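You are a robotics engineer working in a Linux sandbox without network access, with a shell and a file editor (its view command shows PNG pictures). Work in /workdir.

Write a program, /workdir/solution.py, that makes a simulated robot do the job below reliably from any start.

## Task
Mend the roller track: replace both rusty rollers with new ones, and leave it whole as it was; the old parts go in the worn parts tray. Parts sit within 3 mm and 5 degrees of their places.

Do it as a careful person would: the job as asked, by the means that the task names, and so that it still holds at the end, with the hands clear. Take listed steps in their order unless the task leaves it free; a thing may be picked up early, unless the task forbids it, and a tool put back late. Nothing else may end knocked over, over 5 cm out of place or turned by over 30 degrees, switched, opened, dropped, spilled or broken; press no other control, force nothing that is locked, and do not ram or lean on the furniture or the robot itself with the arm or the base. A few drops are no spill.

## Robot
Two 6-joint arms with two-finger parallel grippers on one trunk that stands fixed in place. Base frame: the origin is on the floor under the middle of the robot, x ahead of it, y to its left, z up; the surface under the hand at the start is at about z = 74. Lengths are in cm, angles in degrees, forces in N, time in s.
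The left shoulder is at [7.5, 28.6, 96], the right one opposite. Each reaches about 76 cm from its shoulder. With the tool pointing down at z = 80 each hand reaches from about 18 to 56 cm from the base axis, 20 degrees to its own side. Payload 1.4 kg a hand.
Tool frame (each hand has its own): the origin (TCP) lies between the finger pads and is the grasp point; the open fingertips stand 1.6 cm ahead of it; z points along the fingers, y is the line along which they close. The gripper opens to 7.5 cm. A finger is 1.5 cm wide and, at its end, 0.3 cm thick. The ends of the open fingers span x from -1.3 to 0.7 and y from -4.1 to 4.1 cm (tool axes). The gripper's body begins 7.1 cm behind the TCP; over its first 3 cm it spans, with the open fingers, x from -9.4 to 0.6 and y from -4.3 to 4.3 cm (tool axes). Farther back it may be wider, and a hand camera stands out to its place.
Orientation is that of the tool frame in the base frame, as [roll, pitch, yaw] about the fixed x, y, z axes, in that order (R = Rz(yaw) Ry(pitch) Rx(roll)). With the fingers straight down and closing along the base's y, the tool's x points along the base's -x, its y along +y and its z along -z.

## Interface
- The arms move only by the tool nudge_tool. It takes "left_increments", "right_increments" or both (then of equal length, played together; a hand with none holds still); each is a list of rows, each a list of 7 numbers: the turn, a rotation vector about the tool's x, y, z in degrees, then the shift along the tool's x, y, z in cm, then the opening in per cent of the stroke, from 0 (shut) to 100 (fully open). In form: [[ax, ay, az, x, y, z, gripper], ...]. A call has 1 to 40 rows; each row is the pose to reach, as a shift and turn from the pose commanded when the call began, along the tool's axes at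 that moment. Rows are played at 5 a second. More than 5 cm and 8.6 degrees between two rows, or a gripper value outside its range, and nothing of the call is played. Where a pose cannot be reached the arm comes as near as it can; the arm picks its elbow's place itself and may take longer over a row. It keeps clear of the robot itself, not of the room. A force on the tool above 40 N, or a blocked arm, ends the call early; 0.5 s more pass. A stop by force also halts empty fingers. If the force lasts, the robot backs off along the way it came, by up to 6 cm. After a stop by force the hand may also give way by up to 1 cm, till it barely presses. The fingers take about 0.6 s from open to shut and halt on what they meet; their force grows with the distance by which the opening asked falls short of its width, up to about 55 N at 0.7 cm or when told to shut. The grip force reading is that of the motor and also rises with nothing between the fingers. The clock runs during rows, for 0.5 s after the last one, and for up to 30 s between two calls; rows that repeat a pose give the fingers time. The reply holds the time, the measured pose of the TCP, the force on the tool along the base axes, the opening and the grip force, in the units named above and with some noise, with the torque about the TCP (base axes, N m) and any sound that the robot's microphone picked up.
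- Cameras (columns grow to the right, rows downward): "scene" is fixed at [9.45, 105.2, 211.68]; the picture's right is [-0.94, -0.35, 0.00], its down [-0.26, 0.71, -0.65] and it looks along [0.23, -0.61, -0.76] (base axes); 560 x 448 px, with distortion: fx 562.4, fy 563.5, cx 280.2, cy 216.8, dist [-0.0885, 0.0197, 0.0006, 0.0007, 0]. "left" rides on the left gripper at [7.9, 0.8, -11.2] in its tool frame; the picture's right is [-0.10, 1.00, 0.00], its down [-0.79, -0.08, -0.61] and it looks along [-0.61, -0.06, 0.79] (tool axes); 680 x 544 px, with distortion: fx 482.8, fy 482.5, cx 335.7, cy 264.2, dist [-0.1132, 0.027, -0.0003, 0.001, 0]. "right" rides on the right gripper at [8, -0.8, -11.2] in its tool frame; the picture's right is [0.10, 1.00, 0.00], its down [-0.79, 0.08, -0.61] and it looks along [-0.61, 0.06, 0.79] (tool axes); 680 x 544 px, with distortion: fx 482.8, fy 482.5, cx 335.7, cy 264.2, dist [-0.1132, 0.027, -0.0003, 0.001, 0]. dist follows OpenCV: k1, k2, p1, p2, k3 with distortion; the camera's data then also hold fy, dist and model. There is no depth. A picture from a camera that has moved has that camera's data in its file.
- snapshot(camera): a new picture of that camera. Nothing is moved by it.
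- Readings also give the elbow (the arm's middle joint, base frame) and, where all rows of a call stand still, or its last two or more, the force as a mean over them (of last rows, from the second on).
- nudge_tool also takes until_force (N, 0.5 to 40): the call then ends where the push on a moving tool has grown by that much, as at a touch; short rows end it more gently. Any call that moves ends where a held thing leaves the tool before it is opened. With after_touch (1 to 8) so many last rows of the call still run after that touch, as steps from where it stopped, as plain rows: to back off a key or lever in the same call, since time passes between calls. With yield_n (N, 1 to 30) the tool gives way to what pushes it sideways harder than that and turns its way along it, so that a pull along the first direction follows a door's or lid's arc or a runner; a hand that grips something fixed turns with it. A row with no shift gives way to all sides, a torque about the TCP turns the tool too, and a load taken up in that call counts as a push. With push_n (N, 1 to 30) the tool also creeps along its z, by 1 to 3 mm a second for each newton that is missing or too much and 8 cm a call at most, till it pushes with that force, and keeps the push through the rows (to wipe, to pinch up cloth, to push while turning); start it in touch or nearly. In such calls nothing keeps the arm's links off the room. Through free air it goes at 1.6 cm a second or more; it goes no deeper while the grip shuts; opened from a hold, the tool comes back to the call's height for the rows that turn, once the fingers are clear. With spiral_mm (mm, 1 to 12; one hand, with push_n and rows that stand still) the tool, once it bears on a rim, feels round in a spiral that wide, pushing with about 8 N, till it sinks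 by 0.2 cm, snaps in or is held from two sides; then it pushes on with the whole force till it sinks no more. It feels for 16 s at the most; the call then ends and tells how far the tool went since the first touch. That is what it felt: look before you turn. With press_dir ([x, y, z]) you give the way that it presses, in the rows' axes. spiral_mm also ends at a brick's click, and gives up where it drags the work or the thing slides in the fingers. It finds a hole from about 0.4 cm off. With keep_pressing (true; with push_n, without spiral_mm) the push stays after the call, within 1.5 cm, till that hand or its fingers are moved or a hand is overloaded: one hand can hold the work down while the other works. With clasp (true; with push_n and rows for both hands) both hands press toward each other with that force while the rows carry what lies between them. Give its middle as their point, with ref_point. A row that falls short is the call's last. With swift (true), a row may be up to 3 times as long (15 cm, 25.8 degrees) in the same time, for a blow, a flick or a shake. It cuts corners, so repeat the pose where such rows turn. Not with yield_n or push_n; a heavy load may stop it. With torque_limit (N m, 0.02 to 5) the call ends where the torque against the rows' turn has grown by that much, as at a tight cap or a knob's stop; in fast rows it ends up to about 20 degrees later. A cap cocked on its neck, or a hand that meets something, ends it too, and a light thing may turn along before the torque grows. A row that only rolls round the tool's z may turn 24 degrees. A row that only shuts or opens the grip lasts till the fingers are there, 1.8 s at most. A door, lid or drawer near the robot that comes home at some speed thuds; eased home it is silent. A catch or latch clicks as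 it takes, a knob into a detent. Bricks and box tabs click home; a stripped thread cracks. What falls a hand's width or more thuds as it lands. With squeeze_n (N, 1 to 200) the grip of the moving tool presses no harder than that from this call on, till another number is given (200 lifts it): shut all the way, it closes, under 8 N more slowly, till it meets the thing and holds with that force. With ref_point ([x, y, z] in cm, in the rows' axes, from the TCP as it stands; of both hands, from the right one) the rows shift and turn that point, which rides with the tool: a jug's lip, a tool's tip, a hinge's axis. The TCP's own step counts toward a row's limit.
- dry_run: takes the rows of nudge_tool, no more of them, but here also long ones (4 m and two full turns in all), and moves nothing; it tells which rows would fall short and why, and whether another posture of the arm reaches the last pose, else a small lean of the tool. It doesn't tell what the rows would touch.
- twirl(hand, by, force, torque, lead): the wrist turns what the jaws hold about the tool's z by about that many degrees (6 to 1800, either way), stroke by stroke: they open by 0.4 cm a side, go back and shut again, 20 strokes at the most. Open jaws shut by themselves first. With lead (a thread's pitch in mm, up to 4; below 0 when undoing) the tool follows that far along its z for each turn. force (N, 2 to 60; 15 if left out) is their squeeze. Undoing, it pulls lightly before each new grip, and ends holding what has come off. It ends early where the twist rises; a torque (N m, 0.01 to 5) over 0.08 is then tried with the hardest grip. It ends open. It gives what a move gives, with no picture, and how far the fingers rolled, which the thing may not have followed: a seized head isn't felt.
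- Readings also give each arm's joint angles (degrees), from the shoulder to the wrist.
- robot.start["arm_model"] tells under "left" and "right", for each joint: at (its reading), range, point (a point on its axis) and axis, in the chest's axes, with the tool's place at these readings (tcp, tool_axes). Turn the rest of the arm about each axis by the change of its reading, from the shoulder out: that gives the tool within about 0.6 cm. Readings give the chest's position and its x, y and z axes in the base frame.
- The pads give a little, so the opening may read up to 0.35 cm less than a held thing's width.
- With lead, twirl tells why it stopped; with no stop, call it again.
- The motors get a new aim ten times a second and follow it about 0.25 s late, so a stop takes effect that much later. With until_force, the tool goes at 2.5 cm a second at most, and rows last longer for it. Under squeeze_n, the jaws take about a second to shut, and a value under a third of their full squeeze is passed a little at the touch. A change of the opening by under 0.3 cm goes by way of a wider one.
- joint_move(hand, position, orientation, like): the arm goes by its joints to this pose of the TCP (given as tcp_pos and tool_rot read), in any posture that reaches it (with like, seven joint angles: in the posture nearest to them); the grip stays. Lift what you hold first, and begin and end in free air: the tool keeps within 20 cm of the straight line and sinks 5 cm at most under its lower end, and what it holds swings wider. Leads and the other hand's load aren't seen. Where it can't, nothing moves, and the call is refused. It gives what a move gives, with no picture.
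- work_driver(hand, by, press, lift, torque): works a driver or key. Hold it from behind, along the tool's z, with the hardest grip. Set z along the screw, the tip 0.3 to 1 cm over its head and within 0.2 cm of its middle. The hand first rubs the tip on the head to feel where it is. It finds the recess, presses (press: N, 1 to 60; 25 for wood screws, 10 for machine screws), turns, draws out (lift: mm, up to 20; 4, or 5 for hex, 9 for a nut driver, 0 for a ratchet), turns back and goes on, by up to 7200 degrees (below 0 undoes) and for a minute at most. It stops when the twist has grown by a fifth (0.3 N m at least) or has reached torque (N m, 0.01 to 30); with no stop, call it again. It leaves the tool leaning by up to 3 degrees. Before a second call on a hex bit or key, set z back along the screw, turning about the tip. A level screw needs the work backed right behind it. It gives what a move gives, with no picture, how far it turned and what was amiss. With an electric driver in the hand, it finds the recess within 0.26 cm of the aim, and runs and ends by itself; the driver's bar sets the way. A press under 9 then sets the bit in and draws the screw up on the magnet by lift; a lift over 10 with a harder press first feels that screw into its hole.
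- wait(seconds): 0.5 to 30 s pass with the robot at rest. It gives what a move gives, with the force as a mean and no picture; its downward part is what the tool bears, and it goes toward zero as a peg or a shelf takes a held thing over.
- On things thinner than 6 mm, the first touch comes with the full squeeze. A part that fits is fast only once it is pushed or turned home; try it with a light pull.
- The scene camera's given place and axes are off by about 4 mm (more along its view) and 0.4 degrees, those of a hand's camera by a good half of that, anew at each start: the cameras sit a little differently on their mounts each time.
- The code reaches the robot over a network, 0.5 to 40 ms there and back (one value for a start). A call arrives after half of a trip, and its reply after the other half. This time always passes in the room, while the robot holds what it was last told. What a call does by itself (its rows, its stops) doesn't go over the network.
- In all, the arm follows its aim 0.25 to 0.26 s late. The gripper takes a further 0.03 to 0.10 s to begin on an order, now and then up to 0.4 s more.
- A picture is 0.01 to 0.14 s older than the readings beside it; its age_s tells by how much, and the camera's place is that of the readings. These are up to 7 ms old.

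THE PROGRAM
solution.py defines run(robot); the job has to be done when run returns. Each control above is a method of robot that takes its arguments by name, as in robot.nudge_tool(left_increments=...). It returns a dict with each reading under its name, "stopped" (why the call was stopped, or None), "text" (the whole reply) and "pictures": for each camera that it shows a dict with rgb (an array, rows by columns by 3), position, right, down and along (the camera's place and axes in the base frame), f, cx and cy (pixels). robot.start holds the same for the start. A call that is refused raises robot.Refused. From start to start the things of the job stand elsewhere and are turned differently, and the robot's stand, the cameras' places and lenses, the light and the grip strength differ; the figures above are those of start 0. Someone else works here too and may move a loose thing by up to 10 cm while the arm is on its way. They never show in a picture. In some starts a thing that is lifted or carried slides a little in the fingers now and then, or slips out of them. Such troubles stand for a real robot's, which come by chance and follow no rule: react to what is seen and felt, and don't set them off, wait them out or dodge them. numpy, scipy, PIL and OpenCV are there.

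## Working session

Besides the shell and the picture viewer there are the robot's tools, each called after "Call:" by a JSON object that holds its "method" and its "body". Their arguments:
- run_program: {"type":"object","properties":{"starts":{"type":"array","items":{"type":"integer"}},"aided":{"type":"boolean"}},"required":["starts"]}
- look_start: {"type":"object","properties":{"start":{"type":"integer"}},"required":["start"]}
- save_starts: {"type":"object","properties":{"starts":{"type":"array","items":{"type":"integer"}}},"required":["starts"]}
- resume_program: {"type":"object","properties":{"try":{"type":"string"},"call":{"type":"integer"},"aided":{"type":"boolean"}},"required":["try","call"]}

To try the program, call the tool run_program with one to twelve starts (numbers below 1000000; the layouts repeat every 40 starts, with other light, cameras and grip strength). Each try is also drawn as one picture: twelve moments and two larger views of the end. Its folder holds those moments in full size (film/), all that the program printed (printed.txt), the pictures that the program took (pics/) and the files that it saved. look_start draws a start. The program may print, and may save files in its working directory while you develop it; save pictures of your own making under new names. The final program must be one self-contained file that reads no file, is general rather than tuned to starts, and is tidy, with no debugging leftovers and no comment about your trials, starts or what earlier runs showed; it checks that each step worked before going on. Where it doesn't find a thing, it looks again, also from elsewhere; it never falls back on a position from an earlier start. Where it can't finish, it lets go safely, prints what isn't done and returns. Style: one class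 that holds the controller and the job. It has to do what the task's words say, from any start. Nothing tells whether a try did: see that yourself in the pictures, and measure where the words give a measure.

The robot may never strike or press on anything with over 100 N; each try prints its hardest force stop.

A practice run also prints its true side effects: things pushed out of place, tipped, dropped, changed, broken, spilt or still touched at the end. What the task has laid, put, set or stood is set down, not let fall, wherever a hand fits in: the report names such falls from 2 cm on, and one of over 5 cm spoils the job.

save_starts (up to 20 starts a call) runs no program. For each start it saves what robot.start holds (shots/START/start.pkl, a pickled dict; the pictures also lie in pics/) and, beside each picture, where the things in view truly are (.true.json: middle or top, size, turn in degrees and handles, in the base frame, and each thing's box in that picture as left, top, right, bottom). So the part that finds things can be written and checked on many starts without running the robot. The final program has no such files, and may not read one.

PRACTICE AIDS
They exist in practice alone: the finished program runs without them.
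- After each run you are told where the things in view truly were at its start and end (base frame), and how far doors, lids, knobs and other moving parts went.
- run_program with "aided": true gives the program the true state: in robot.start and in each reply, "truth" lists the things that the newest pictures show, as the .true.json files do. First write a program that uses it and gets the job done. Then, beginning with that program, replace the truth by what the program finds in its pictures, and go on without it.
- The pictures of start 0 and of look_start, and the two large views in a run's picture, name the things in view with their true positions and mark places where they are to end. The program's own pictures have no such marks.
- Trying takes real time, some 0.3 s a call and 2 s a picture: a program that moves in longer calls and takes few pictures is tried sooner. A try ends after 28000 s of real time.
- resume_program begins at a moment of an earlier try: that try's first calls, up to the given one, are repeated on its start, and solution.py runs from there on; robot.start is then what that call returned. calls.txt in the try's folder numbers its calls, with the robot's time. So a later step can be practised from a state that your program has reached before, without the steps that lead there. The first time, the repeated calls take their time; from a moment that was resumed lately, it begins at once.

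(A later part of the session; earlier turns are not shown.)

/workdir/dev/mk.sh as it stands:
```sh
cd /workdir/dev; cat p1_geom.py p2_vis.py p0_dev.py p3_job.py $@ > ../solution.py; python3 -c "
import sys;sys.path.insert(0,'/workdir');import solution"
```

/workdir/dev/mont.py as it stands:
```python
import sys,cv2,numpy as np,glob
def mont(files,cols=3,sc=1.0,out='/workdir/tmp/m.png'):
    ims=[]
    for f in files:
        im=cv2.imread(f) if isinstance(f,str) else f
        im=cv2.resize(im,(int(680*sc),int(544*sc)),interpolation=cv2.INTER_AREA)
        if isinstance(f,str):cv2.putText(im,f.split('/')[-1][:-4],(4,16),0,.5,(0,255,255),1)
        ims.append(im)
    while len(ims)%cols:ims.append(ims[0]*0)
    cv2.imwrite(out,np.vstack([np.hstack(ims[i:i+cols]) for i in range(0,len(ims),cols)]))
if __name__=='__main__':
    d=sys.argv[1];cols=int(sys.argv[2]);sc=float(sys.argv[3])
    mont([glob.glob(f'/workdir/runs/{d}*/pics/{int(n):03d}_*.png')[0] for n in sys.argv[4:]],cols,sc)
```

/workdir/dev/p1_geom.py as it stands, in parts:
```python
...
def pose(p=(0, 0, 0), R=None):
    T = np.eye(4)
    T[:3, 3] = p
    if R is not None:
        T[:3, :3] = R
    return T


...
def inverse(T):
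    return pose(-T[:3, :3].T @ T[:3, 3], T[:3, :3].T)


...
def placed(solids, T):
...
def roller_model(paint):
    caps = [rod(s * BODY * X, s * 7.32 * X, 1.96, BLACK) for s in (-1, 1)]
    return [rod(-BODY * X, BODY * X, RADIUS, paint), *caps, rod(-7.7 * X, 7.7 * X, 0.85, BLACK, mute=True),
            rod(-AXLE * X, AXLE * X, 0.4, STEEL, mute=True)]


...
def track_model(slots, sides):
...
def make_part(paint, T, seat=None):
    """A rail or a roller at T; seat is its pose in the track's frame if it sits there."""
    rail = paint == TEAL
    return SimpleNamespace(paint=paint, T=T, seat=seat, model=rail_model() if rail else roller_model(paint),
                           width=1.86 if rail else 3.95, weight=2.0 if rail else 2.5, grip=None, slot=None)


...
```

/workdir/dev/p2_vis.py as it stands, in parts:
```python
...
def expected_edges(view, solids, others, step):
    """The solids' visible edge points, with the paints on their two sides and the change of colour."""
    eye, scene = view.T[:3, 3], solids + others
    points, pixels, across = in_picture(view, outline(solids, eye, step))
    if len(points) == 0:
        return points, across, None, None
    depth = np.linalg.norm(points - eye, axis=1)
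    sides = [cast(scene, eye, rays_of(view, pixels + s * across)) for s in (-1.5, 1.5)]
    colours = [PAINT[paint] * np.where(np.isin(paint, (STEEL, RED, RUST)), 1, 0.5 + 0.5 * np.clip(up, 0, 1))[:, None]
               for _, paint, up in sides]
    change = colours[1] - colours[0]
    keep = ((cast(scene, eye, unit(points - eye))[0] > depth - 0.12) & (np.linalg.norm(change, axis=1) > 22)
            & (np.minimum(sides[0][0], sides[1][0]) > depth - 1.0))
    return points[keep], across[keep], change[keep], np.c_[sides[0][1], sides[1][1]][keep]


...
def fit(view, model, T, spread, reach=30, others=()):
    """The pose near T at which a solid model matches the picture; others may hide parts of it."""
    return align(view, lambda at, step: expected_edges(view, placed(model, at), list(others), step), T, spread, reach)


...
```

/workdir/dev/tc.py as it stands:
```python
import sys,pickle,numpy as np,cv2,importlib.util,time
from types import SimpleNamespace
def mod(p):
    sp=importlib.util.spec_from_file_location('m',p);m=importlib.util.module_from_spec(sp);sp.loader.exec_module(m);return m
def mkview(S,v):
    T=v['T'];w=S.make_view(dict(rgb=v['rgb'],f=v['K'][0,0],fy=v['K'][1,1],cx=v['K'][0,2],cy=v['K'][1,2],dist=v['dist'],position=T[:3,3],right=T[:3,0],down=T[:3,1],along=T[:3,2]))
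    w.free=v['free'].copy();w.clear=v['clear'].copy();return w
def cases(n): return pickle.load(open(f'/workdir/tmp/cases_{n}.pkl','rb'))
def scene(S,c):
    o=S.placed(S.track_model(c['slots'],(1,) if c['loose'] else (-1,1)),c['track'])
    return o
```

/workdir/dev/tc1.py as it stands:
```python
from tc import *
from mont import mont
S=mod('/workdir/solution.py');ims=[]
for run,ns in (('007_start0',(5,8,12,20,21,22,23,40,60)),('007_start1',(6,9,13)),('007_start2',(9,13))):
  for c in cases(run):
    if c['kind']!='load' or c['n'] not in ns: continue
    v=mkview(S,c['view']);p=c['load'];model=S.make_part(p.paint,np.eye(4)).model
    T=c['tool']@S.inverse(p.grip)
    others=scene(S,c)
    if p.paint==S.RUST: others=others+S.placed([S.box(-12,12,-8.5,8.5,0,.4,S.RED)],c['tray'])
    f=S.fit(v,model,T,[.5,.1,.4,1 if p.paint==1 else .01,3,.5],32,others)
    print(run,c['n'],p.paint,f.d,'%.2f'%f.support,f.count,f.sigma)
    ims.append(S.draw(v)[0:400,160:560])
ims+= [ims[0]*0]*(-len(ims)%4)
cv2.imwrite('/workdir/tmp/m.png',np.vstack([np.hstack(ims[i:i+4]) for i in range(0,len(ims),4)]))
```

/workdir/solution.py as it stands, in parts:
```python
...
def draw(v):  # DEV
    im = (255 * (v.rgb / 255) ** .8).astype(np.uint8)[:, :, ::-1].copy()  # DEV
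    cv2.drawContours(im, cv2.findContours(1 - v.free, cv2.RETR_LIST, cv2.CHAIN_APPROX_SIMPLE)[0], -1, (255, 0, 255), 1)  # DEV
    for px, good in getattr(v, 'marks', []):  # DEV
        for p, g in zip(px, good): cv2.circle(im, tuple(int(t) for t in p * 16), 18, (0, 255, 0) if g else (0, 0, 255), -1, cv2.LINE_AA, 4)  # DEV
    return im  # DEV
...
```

```bash
cd /workdir/dev; sed -i 's/s \* 7.32 \* X, 1.96, BLACK/s * 7.35 * X, 1.95, BLACK/' p1_geom.py; sed -i 's/sides\[1\]\[0\]) > depth - 1.0))/sides[1][0]) > 0.88 * depth))/' p2_vis.py; sh mk.sh; python3 tc1.py
cat > tc3.py <<'E'
from tc import *
for run in ('007_start0','007_start1','007_start2'):
  seen=set()
  for c in cases(run):
    if c['kind']!='track' or c['n'] in seen or c['n']>30: continue
    seen.add(c['n']);out=[]
    for S in MM:
        v=mkview(S,c['view']);about=S.pose(c['tool'][:3,3]);lean=1.2 if c['levelled'] else 3;d=c['doubt']
        model=c['model'] if S is MM[0] or not c['slots'] else S.track_model(c['slots'],(1,) if c['loose'] else (-1,1))
        p=c['load'];held=S.placed(S.make_part(p.paint,np.eye(4)).model,c['tool']@S.inverse(p.grip)) if p else []
        t=time.time();f=S.fit(v,S.placed(model,S.inverse(about)@c['T']),about,[d,d,.5,lean,lean,3*d],c['reach'],held)
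        out.append('%s %.2f/%d %.2fs'%(f.d,f.support,f.count,time.time()-t))
    print(run[4:],c['n'],c['arm'][0],*out,sep=' | ')
E
sed -i '1a MM=[mod("/workdir/tmp/sol_old.py"),mod("/workdir/solution.py")]' tc3.py; python3 tc3.py
```

```text
007_start0 5 1 [ 0.06 -0.02 -0.02  0.02 -0.12  0.14] 0.88 58 [0.08 0.02 0.06 0.97 0.25 0.07]
007_start0 8 2 [-0.02 -0.01 -0.02  0.   -0.16 -0.06] 0.81 80 [0.03 0.01 0.02 0.01 0.11 0.08]
007_start0 12 2 [-0.08 -0.01 -0.4   0.    3.14  0.03] 0.76 71 [0.04 0.01 0.02 0.01 0.15 0.08]
007_start0 20 7 [-0.25 -0.01 -0.17 -0.   -0.61  0.01] 0.94 62 [0.02 0.03 0.02 0.01 0.14 0.24]
007_start0 21 7 [-0.26 -0.01 -0.18 -0.   -0.61  0.05] 0.92 58 [0.03 0.03 0.02 0.01 0.13 0.23]
007_start0 22 7 [-0.25 -0.02 -0.17 -0.   -1.09  0.16] 0.89 56 [0.03 0.03 0.02 0.01 0.15 0.24]
007_start0 23 7 [-0.24 -0.01 -0.18 -0.   -1.25  0.06] 0.89 56 [0.03 0.03 0.02 0.01 0.16 0.24]
007_start0 40 7 [-0.26 -0.01 -0.29 -0.   -1.59  0.08] 0.89 56 [0.03 0.03 0.02 0.01 0.14 0.23]
007_start0 60 7 [ 0.74  0.02  0.08 -0.   -0.93  0.01] 0.32 19 [0.04 0.05 0.18 0.01 1.48 0.43]
007_start1 6 1 [-0.08 -0.01 -0.1   0.06  0.13 -0.04] 0.76 55 [0.08 0.02 0.07 0.97 0.27 0.07]
007_start1 9 2 [-0.03 -0.03 -0.01  0.    0.01 -0.24] 0.69 68 [0.03 0.01 0.02 0.01 0.11 0.08]
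007_start1 13 2 [-0.01 -0.03 -0.02  0.   -0.1  -0.02] 0.77 74 [0.03 0.01 0.02 0.01 0.11 0.08]
007_start2 9 2 [ 0.   -0.02  0.04 -0.    0.26 -0.06] 0.79 80 [0.03 0.01 0.01 0.01 0.1  0.08]
007_start2 13 2 [ 0.04 -0.02  0.    0.    0.04  0.19] 0.68 66 [0.03 0.01 0.02 0.01 0.11 0.08]
start0 | 1 | r | [-0.36 -0.81 -0.57  2.06 -2.08  0.26] 0.82/701 0.29s | [-0.36 -0.81 -0.57  2.05 -2.07  0.26] 0.84/731 0.32s
start0 | 3 | r | [-0.23  0.01  0.38 -0.31 -0.57  0.  ] 0.72/348 0.21s | [-0.23  0.01  0.4  -0.35 -0.55  0.02] 0.65/509 0.26s
start0 | 4 | r | [-0.03  0.05 -0.   -0.04  0.05 -0.08] 0.72/292 0.17s | [-0.02  0.04  0.02 -0.09  0.08 -0.08] 0.71/437 0.23s
start0 | 6 | r | [ 0.85 -0.79  0.38  0.13  0.47 -0.33] 0.83/319 0.13s | [ 0.84 -0.79  0.38  0.14  0.45 -0.34] 0.84/389 0.19s
start0 | 7 | r | [ 0.04 -0.04  0.03 -0.02  0.02  0.01] 0.79/247 0.16s | [ 0.05 -0.04  0.03 -0.02  0.06 -0.02] 0.85/306 0.24s
start0 | 10 | r | [-0.24 -0.17 -0.09 -0.77 -0.32  0.39] 0.84/349 0.14s | [-0.25 -0.17 -0.09 -0.77 -0.31  0.38] 0.85/426 0.28s
start0 | 11 | r | [-0.03  0.05  0.02 -0.08 -0.13 -0.02] 0.78/274 0.16s | [-0.03  0.05  0.02 -0.09 -0.11 -0.03] 0.83/319 0.22s
start0 | 15 | l | [ 0.12  0.84 -0.78  1.22  1.78 -1.54] 0.11/80 0.27s | [-1.67 -1.31 -0.41  9.22 -2.79 -1.94] 0.12/108 0.21s
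start0 | 16 | l | [-1.14  0.98  0.68  2.3   2.4  -3.64] 0.12/92 0.16s | [-0.28  0.34 -0.27  2.22  2.11 -3.92] 0.10/103 0.22s
start0 | 20 | r | [ 0.07 -0.15  0.03  0.08  0.01 -0.29] 0.82/225 0.12s | [ 0.06 -0.15  0.03  0.08 -0.   -0.29] 0.84/270 0.16s
start0 | 21 | r | [ 0.    0.08 -0.02 -0.09 -0.14 -0.09] 0.76/227 0.12s | [ 0.01  0.07 -0.02 -0.05 -0.07 -0.05] 0.78/298 0.16s
start0 | 22 | r | [ 0.06 -0.08 -0.01  0.    0.03  0.02] 0.77/200 0.11s | [ 0.07 -0.09 -0.01  0.04  0.03  0.07] 0.78/246 0.14s
start0 | 23 | r | [-0.08  0.22  0.11  0.1  -0.01  0.32] 0.82/246 0.12s | [-0.08  0.22  0.12  0.11  0.08  0.32] 0.83/318 0.15s
start0 | 24 | r | [-0.07  0.09 -0.1  -0.07  0.03 -0.04] 0.77/231 0.12s | [-0.07  0.08 -0.1  -0.03  0.07 -0.01] 0.77/301 0.16s
start0 | 25 | r | [ 0.14 -0.32 -0.03  0.01 -0.02 -0.27] 0.78/207 0.11s | [ 0.15 -0.33 -0.04  0.04 -0.03 -0.22] 0.80/259 0.19s
start0 | 26 | r | [-0.11  0.22  0.14  0.05 -0.02  0.31] 0.83/246 0.19s | [-0.1   0.22  0.14  0.06  0.04  0.31] 0.84/314 0.17s
start0 | 27 | r | [-0.04  0.09 -0.12 -0.06  0.03 -0.03] 0.76/232 0.12s | [-0.04  0.08 -0.12 -0.02  0.07  0.01] 0.75/300 0.16s
start0 | 28 | r | [ 0.15 -0.3  -0.04 -0.05 -0.05 -0.25] 0.78/206 0.11s | [ 0.16 -0.31 -0.05 -0.01 -0.07 -0.19] 0.79/251 0.14s
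start0 | 29 | r | [-0.09  0.23  0.17  0.12  0.03  0.29] 0.81/238 0.12s | [-0.08  0.23  0.17  0.13  0.1   0.3 ] 0.83/309 0.16s
start0 | 30 | r | [-0.04  0.06 -0.13 -0.07  0.07 -0.1 ] 0.74/231 0.12s | [-0.04  0.05 -0.13 -0.04  0.09 -0.06] 0.78/313 0.16s
start1 | 1 | r | [-0.6   0.24  0.1   1.36 -1.08 -1.36] 0.70/571 0.25s | [-0.6   0.25  0.11  1.33 -1.06 -1.38] 0.67/702 0.23s
start1 | 2 | r | [-0.13 -0.31  0.05  0.41  0.16 -1.09] 0.80/581 0.21s | [-0.15 -0.28  0.01  0.38  0.05 -1.14] 0.82/646 0.22s
start1 | 4 | r | [-0.07  0.35  0.32  0.36  0.22 -0.04] 0.72/347 0.17s | [-0.07  0.35  0.34  0.33  0.26 -0.03] 0.71/496 0.25s
start1 | 5 | r | [-0.06  0.05 -0.    0.04  0.08 -0.02] 0.71/275 0.16s | [-0.07  0.04  0.03 -0.01  0.12 -0.01] 0.71/426 0.24s
start1 | 7 | r | [ 0.5  -0.67  0.09 -0.34 -0.1  -0.39] 0.81/304 0.13s | [ 0.48 -0.66  0.09 -0.36 -0.12 -0.41] 0.87/393 0.19s
start1 | 8 | r | [-0.    0.04 -0.    0.03  0.07  0.02] 0.79/242 0.12s | [ 0.    0.04 -0.    0.04  0.1  -0.  ] 0.83/291 0.16s
start1 | 11 | r | [-0.24  0.05 -0.19 -0.3  -0.11  0.28] 0.86/355 0.13s | [-0.25  0.05 -0.19 -0.3  -0.11  0.26] 0.89/437 0.18s
start1 | 12 | r | [ 0.01  0.11 -0.04  0.01  0.11 -0.04] 0.78/266 0.12s | [-0.02  0.12 -0.04 -0.    0.08 -0.01] 0.83/299 0.16s
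start1 | 17 | l | [ 1.23 -1.83 -0.85  4.72  2.52 -4.3 ] 0.10/66 0.22s | [-0.54 -1.34 -0.1   5.09  1.7  -2.81] 0.09/94 0.23s
start2 | 1 | r | [ 0.41 -0.61  0.15  1.79  0.8   0.99] 0.77/486 0.19s | [ 0.39 -0.59  0.15  1.75  0.76  0.95] 0.78/588 0.24s
start2 | 2 | r | [ 0.35 -0.81  0.01  0.02  0.2   0.95] 0.83/724 0.24s | [ 0.36 -0.82  0.01  0.03  0.22  0.98] 0.83/770 0.24s
start2 | 4 | r | [-0.21 -0.02  0.14  0.02  0.42  0.13] 0.73/355 0.18s | [-0.2  -0.03  0.15 -0.    0.43  0.15] 0.67/521 0.26s
start2 | 5 | r | [-0.06  0.06 -0.01  0.05  0.09 -0.01] 0.68/277 0.17s | [-0.06  0.04  0.01 -0.    0.1  -0.  ] 0.64/424 0.23s
start2 | 7 | r | [ 0.22  0.19  0.01  0.2  -0.42  0.04] 0.84/331 0.13s | [ 0.21  0.19  0.01  0.21 -0.43  0.03] 0.89/422 0.18s
start2 | 8 | r | [ 0.03  0.06 -0.01 -0.03  0.04 -0.07] 0.78/247 0.12s | [ 0.03  0.06 -0.01 -0.03  0.05 -0.1 ] 0.84/299 0.17s
start2 | 11 | r | [ 0.27 -0.14 -0.16 -0.18 -0.37  0.15] 0.88/368 0.13s | [ 0.26 -0.14 -0.16 -0.18 -0.37  0.14] 0.90/448 0.18s
start2 | 12 | r | [ 0.12 -0.08 -0.01 -0.03  0.1  -0.36] 0.82/279 0.12s | [ 0.1  -0.08 -0.01 -0.02  0.07 -0.32] 0.83/300 0.15s
start2 | 19 | l | [-1.41 -0.26 -0.34 -0.02  0.22 -1.32] 0.13/67 0.14s | [-0.49  0.55 -0.71  0.22 -0.04 -4.68] 0.14/101 0.18s
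start2 | 20 | l | [ 1.85 -0.84 -0.19  0.49  0.86 -0.85] 0.84/504 0.14s | [ 1.9  -0.84 -0.24  0.42  0.94 -0.9 ] 0.77/626 0.19s
start2 | 22 | l | [ 0.16  1.15 -0.15 -0.27  0.27  0.91] 0.72/162 0.09s | [ 0.12  1.12 -0.17 -0.27  0.11  0.92] 0.71/189 0.11s
start2 | 26 | l | [ 1.6  -1.95 -3.23  1.44 -2.28  1.66] 0.49/200 0.12s | [ 0.9  -1.44 -2.61  0.61 -3.32  1.2 ] 0.37/184 0.15s
```

View /workdir/tmp/m.png

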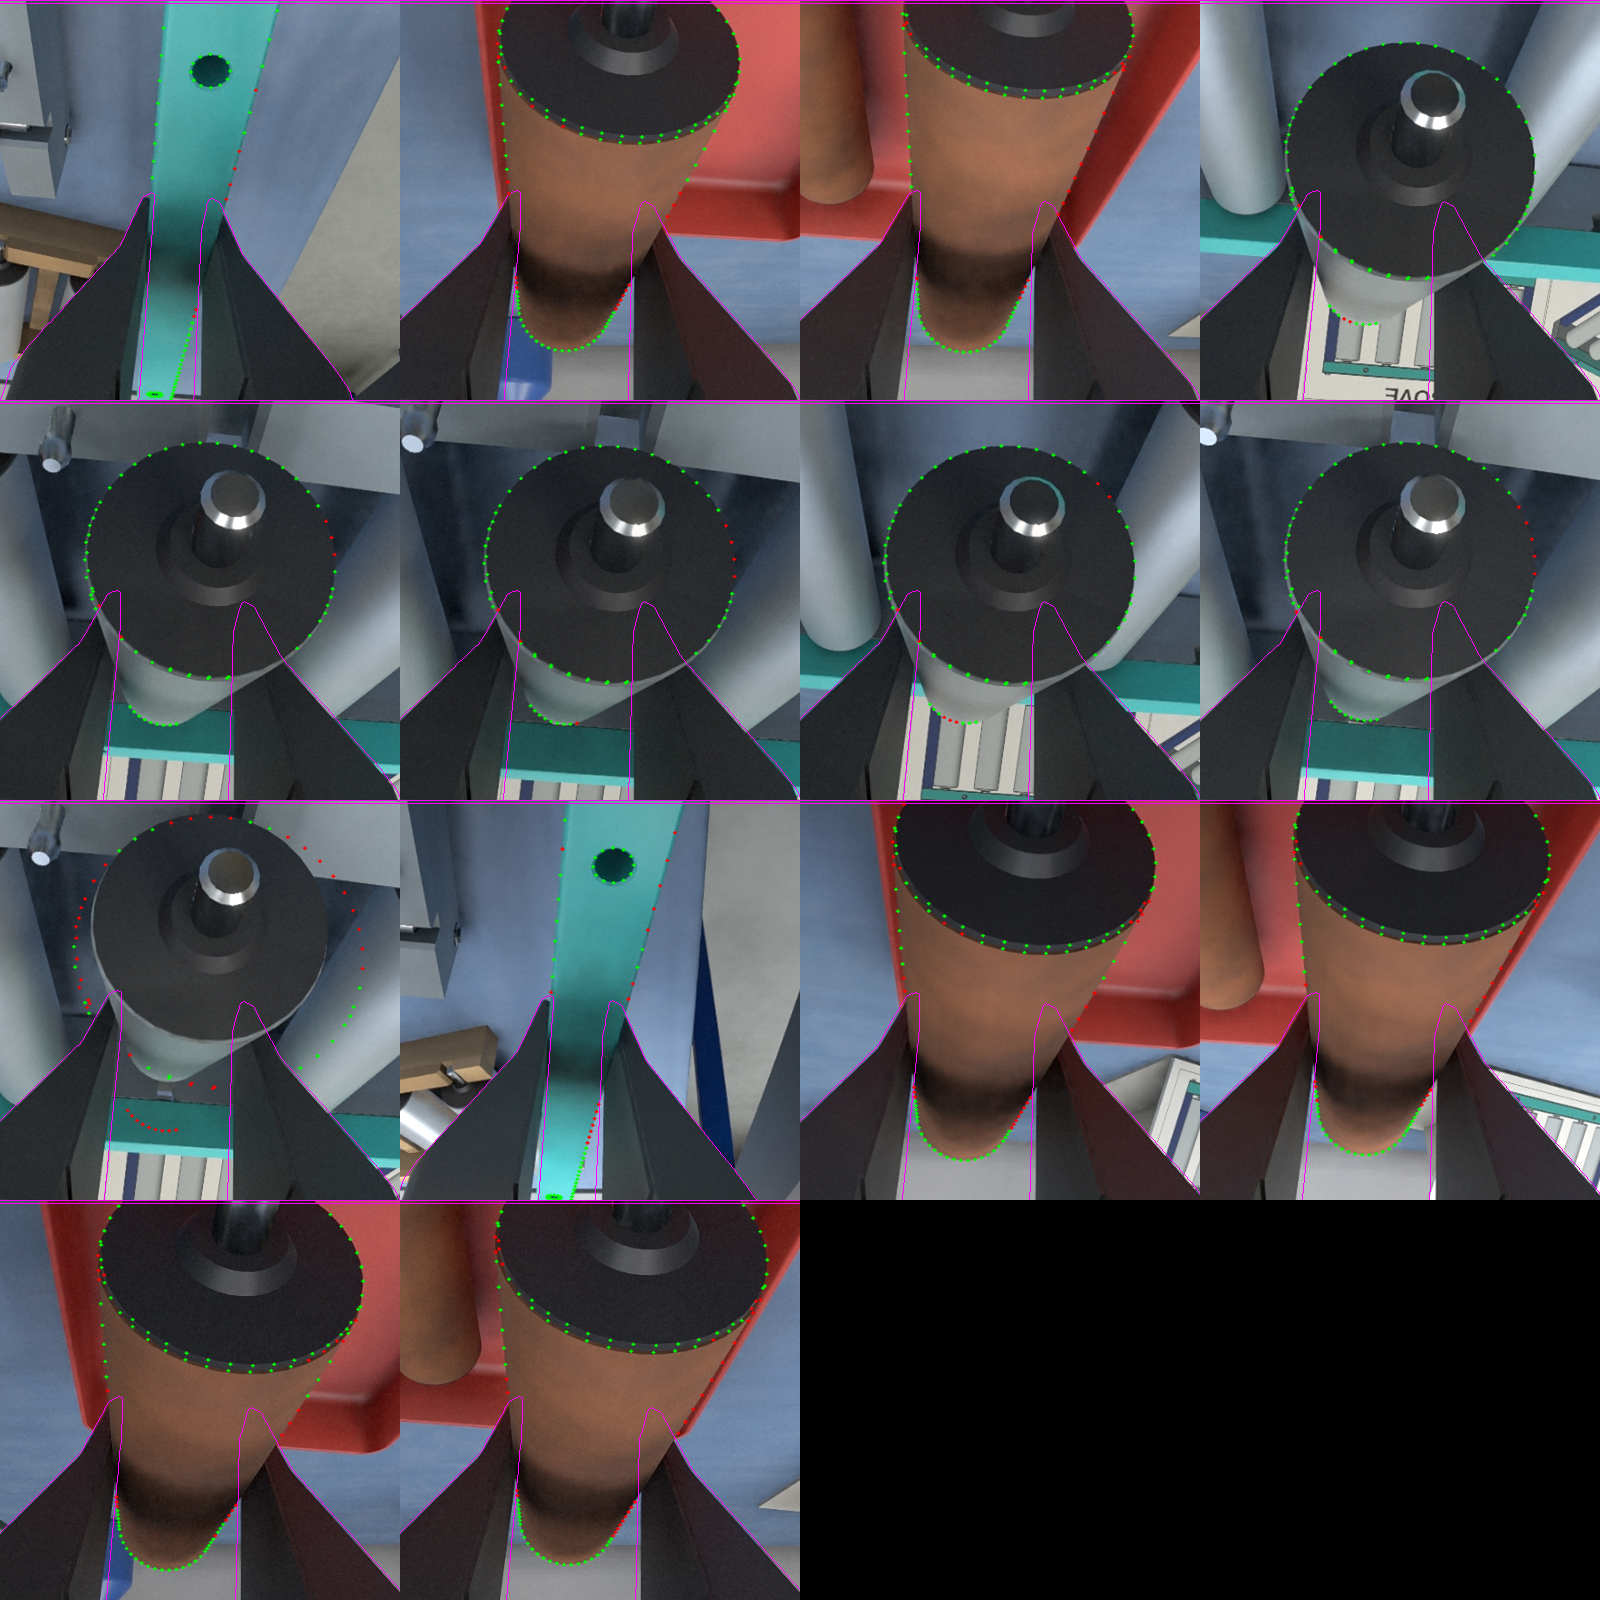

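```bash
cd /workdir/dev; cat > tc4.py <<'E'
from tc import *
S=mod('/workdir/solution.py');ims=[]
for run,ns in (('007_start0',(9,13,14,17,18,19)),('007_start1',range(15,30)),('007_start2',(15,34,35,36,37))):
  views={}
  for c in cases(run):
    if c['kind']!='part' or c['n'] not in ns: continue
    if c['n'] not in views: views[c['n']]=mkview(S,c['view'])
    v=views[c['n']];p=c['part'];model=S.make_part(p.paint,np.eye(4)).model;d=c['doubt']
    if c['reach']>30: continue
    f=S.fit(v,model,p.T,[d,d,d,.01,4*d,4*d],c['reach'],scene(S,c))
    if f.support>.45 or d<1: print(run,c['n'],p.paint,d,f.T[:3,3],f.d,'%.2f'%f.support,f.count,f.sigma)
  ims+=[S.draw(v) for n,v in views.items() if n in (13,17,18,19,26,27,36,37,35)]
from mont import mont
mont(ims,3,.75)
E
python3 tc4.py
```

```text
007_start0 14 7 1.5 [47.03 23.91 76.21] [ 0.51 -0.43 -0.49  0.    0.27 -0.51] 0.78 126 [0.02 0.06 0.07 0.01 1.34 1.19]
007_start0 14 7 1.5 [40.57 25.33 76.28] [-0.15 -0.11 -0.42 -0.    0.24 -0.52] 0.79 129 [0.02 0.05 0.06 0.01 1.33 0.93]
007_start0 14 7 1.5 [69.99 15.56 77.97] [-0.3  -1.04  1.27 -0.    2.93 -1.03] 0.77 82 [0.07 0.94 0.57 0.01 1.6  2.57]
007_start0 14 7 1.5 [52.16  3.79 76.18] [ 0.15  0.29 -0.52 -0.   -1.45 -0.72] 0.62 13 [0.82 0.82 0.93 0.01 4.75 3.4 ]
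007_start0 17 7 1.5 [46.2  26.01 76.07] [ 1.02  0.09 -0.63 -0.   -1.46 -1.77] 0.52 58 [0.04 0.21 0.24 0.01 1.9  1.59]
007_start0 17 7 1.5 [40.11 27.42 76.44] [-0.05 -0.12 -0.26 -0.   -1.05 -0.63] 0.82 133 [0.02 0.05 0.08 0.01 1.3  0.84]
007_start0 17 7 1.5 [77.84 -0.92 76.98] [ 0.1  -2.02  0.28  0.    0.13 -2.03] 0.60 47 [1.33 0.09 0.62 0.01 1.17 0.41]
007_start0 18 7 0.6 [39.44 27.22 76.41] [ 0.34 -0.64  0.04 -0.   -0.09 -0.03] 0.30 17 [0.29 0.05 0.19 0.01 1.92 0.65]
007_start0 19 7 0.6 [38.97 28.29 77.83] [-0.78 -0.11 -0.34  0.   -0.22 -0.15] 0.95 94 [0.06 0.01 0.02 0.01 0.15 0.1 ]
007_start1 15 7 1.5 [39.24 40.81 76.81] [0.73 0.09 0.11 0.   0.99 0.16] 0.77 137 [0.04 0.08 0.15 0.01 1.11 0.58]
007_start1 15 7 1.5 [82.31  8.97 75.11] [ 1.03 -1.19 -1.59  0.    2.28 -6.9 ] 0.65 73 [0.27 1.14 0.7  0.01 1.07 1.36]
007_start1 15 7 1.5 [63.2  14.78 76.49] [-1.78 -0.17 -0.21 -0.    0.77  3.04] 0.63 54 [0.48 0.58 0.53 0.01 2.85 3.3 ]
007_start1 15 7 1.5 [32.84 39.42 76.97] [-0.45 -0.04  0.27  0.    1.64 -3.5 ] 0.87 99 [0.03 0.05 0.16 0.01 1.16 0.42]
007_start1 15 7 1.5 [ 83.25 -25.6   76.6 ] [ 0.59  0.61 -0.1   0.   -4.22 -7.54] 0.51 53 [1.2  0.58 0.52 0.01 0.66 0.9 ]
007_start1 16 7 1.5 [39.18 40.49 76.6 ] [ 0.54  0.03 -0.1   0.    0.32 -3.64] 0.78 128 [0.02 0.03 0.07 0.01 1.44 0.67]
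007_start1 16 7 1.5 [32.77 39.06 76.87] [-0.12 -0.21  0.17 -0.    0.76 -3.37] 0.79 129 [0.01 0.02 0.07 0.01 1.35 0.37]
007_start1 16 7 1.5 [63.47 17.86 77.78] [ 0.06 -1.47  1.08  0.    1.12  1.48] 0.52 16 [1.5  0.8  0.68 0.01 3.86 4.51]
007_start1 18 7 1.5 [38.96 41.02 76.63] [-0.51  0.11 -0.07  0.   -0.75 -2.06] 0.82 133 [0.02 0.05 0.07 0.01 1.29 0.86]
007_start1 18 7 1.5 [64.79 18.17 77.6 ] [ 1.41 -1.61  0.9   0.   -2.41 -0.53] 0.48 40 [0.33 0.85 0.57 0.01 2.34 3.52]
007_start1 18 7 1.5 [32.57 39.44 76.8 ] [ 0.08  0.05  0.1   0.   -0.48 -1.96] 0.81 132 [0.01 0.03 0.06 0.01 1.22 0.56]
007_start1 19 7 1.5 [39.45 40.92 75.81] [ 0.82  0.75 -0.89 -0.   -7.89 -6.43] 0.65 112 [0.06 0.1  0.18 0.01 0.65 0.39]
007_start1 19 7 1.5 [32.59 39.63 76.57] [-0.11  0.12 -0.13  0.   -0.16 -2.17] 0.84 144 [0.05 0.05 0.12 0.01 0.64 0.28]
007_start1 20 7 1.5 [41.58 12.9  76.28] [-0.39 -0.2  -0.42  0.    0.41  1.41] 0.69 40 [0.71 0.92 0.95 0.01 1.53 1.61]
007_start1 20 7 1.5 [39.11 40.69 76.69] [-0.77 -0.19 -0.01 -0.   -1.2  -2.11] 0.83 137 [0.05 0.09 0.15 0.01 0.91 0.56]
007_start1 20 7 1.5 [ 84.17 -35.68  77.96] [-0.1  -1.18  1.26  0.   -0.19  4.85] 0.55 51 [1.04 1.03 0.42 0.01 1.91 4.16]
007_start1 20 7 1.5 [32.47 38.81 75.71] [-0.45 -0.42 -0.99 -0.   -5.06 -3.88] 0.53 78 [0.06 0.07 0.17 0.01 1.33 0.57]
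007_start1 20 7 1.5 [58.44 -7.75 75.42] [-1.62 -0.79 -1.28  0.   -1.81  4.37] 0.65 71 [0.66 0.66 0.42 0.01 2.34 3.52]
007_start1 20 7 1.5 [79.57 17.06 72.86] [ 0.5   1.42 -3.84 -0.   -2.24  4.06] 0.51 93 [0.9  0.03 0.43 0.01 0.6  0.35]
007_start1 21 7 0.6 [39.09 40.59 76.81] [-0.25  0.19  0.36  0.    3.58 -3.13] 0.99 75 [0.2  0.02 0.07 0.01 1.05 0.18]
007_start1 22 7 1.5 [38.9  41.07 76.59] [ 0.52  0.26 -0.11  0.   -0.22 -2.18] 0.82 132 [0.02 0.07 0.1  0.01 1.19 0.75]
007_start1 22 7 1.5 [69.8  18.47 77.22] [  0.17  -1.54   0.52  -0.   -10.41  -2.45] 0.61 47 [1.09 0.05 0.79 0.01 2.12 0.49]
007_start1 22 7 1.5 [66.2  -2.99 76.82] [ -1.77  -2.39   0.12  -0.   -14.55   6.15] 0.60 111 [0.51 0.04 0.26 0.01 0.58 0.3 ]
007_start1 22 7 1.5 [40.84 14.89 76.23] [-0.25  0.34 -0.47 -0.    0.77  2.97] 0.67 35 [0.64 0.58 1.22 0.01 2.4  1.32]
007_start1 22 7 1.5 [75.44 17.05 75.25] [-1.17 -1.79 -1.45  0.   -0.15 -1.12] 0.58 42 [1.24 0.05 0.9  0.01 4.5  0.5 ]
007_start1 23 7 1.5 [38.96 41.   76.6 ] [-0.49  0.1  -0.1   0.   -0.65 -1.91] 0.79 128 [0.02 0.04 0.06 0.01 1.3  0.88]
007_start1 23 7 1.5 [32.55 39.41 76.79] [ 0.1   0.02  0.09 -0.   -0.67 -1.97] 0.78 129 [0.01 0.03 0.05 0.01 1.23 0.57]
007_start1 23 7 1.5 [64.19 17.41 78.2 ] [ 0.08 -1.19  1.5   0.    1.86  1.56] 0.50 20 [1.5  0.9  0.6  0.01 3.32 4.92]
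007_start1 24 7 1.5 [39.37 40.96 75.92] [ 0.76  0.69 -0.78  0.   -7.13 -6.02] 0.63 107 [0.06 0.1  0.18 0.01 0.63 0.38]
007_start1 24 7 1.5 [32.57 39.67 76.54] [ 0.34 -0.02 -0.16  0.   -0.09 -2.15] 0.83 144 [0.05 0.05 0.12 0.01 0.62 0.27]
007_start1 25 7 1.5 [41.94 13.03 76.31] [-0.06  0.02 -0.39  0.   -2.26  2.42] 0.61 33 [0.72 0.91 0.95 0.01 1.63 1.71]
007_start1 25 7 1.5 [39.09 40.71 76.7 ] [-0.8  -0.2   0.   -0.   -1.06 -2.08] 0.83 137 [0.05 0.08 0.14 0.01 0.85 0.52]
007_start1 25 7 1.5 [ 85.95 -35.18  77.35] [0.35 2.43 0.65 0.   4.99 3.38] 0.75 74 [1.13 0.8  0.37 0.01 1.32 3.11]
007_start1 25 7 1.5 [32.58 38.83 75.44] [-0.44 -0.31 -1.26 -0.   -5.18 -3.89] 0.51 69 [0.06 0.07 0.19 0.01 1.51 0.65]
007_start1 25 7 1.5 [58.23 -6.79 75.62] [-1.18 -0.58 -1.08  0.    0.99  4.1 ] 0.61 60 [0.54 0.71 0.44 0.01 2.03 3.04]
007_start1 26 7 0.6 [39.07 40.62 77.06] [-0.28  0.22  0.66 -0.    2.51 -3.38] 0.92 72 [0.2  0.02 0.07 0.01 1.01 0.18]
007_start2 15 7 1.5 [34.13 26.03 76.56] [-0.61 -0.21 -0.14  0.    0.29  3.1 ] 0.84 119 [0.03 0.04 0.17 0.01 1.41 0.38]
007_start2 15 7 1.5 [ 79.75 -22.16  77.47] [ 0.42  2.5   0.77  0.    5.32 -1.29] 0.61 67 [1.27 0.22 0.52 0.01 0.55 0.43]
007_start2 15 7 1.5 [81.08 11.27 75.92] [-0.48 -1.9  -0.78 -0.    4.34  1.98] 0.50 70 [0.75 0.09 0.7  0.01 3.09 0.57]
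007_start2 15 7 1.5 [63.52 11.13 77.02] [  0.87   0.02   0.32   0.     3.27 -13.17] 0.71 66 [0.24 0.84 0.72 0.01 1.19 1.1 ]
007_start2 34 7 1.5 [36.12  3.68 75.01] [ 0.61 -0.35 -1.69  0.    4.74 -5.15] 0.64 39 [0.53 0.43 0.77 0.01 3.65 1.97]
007_start2 34 7 1.5 [32.42 25.53 79.21] [-0.47 -0.98  2.51 -0.   -0.28 -3.17] 0.77 129 [0.01 0.03 0.06 0.01 1.32 0.58]
007_start2 34 7 1.5 [61.15  3.9  77.98] [ 0.06 -1.15  1.28  0.    1.98  1.77] 0.46 16 [1.5  0.77 0.62 0.01 3.81 4.63]
007_start2 34 7 1.5 [25.6  22.91 79.73] [-0.49 -1.31  3.03 -0.    5.95  4.44] 0.49 56 [0.02 0.04 0.11 0.01 1.86 0.53]
007_start2 35 7 1.5 [ 32.26 -14.61  75.61] [ 0.27 -0.08 -1.09  0.    3.16  2.55] 0.77 50 [0.14 0.84 0.62 0.01 1.01 1.32]
007_start2 35 7 1.5 [ 35.9  -30.77  75.56] [-0.07 -0.28 -1.14 -0.    4.21  2.16] 0.97 31 [1.49 0.96 0.49 0.01 2.77 5.27]
007_start2 35 7 1.5 [26.94 22.58 74.95] [-0.1  -0.02 -1.75 -0.    6.87 -2.8 ] 0.60 88 [0.12 0.02 0.29 0.01 0.91 0.2 ]
007_start2 35 7 1.5 [32.85 25.61 78.56] [-1.49 -0.6   1.86 -0.    4.97 -2.08] 0.71 122 [0.06 0.03 0.15 0.01 0.54 0.18]
007_start2 35 7 1.5 [32.88  2.77 77.74] [-0.67  1.25  1.04  0.    3.99 -2.15] 0.84 80 [0.06 0.42 0.41 0.01 0.76 0.76]
007_start2 36 7 0.6 [33.86 25.34 79.45] [-0.7  -0.89  0.66  0.    4.61 -0.78] 1.00 80 [0.19 0.01 0.07 0.01 1.   0.16]
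007_start2 37 7 0.6 [33.87 25.69 79.18] [-0.47 -0.22  0.48  0.    1.86 -0.19] 0.75 58 [0.07 0.01 0.04 0.01 0.46 0.12]
```

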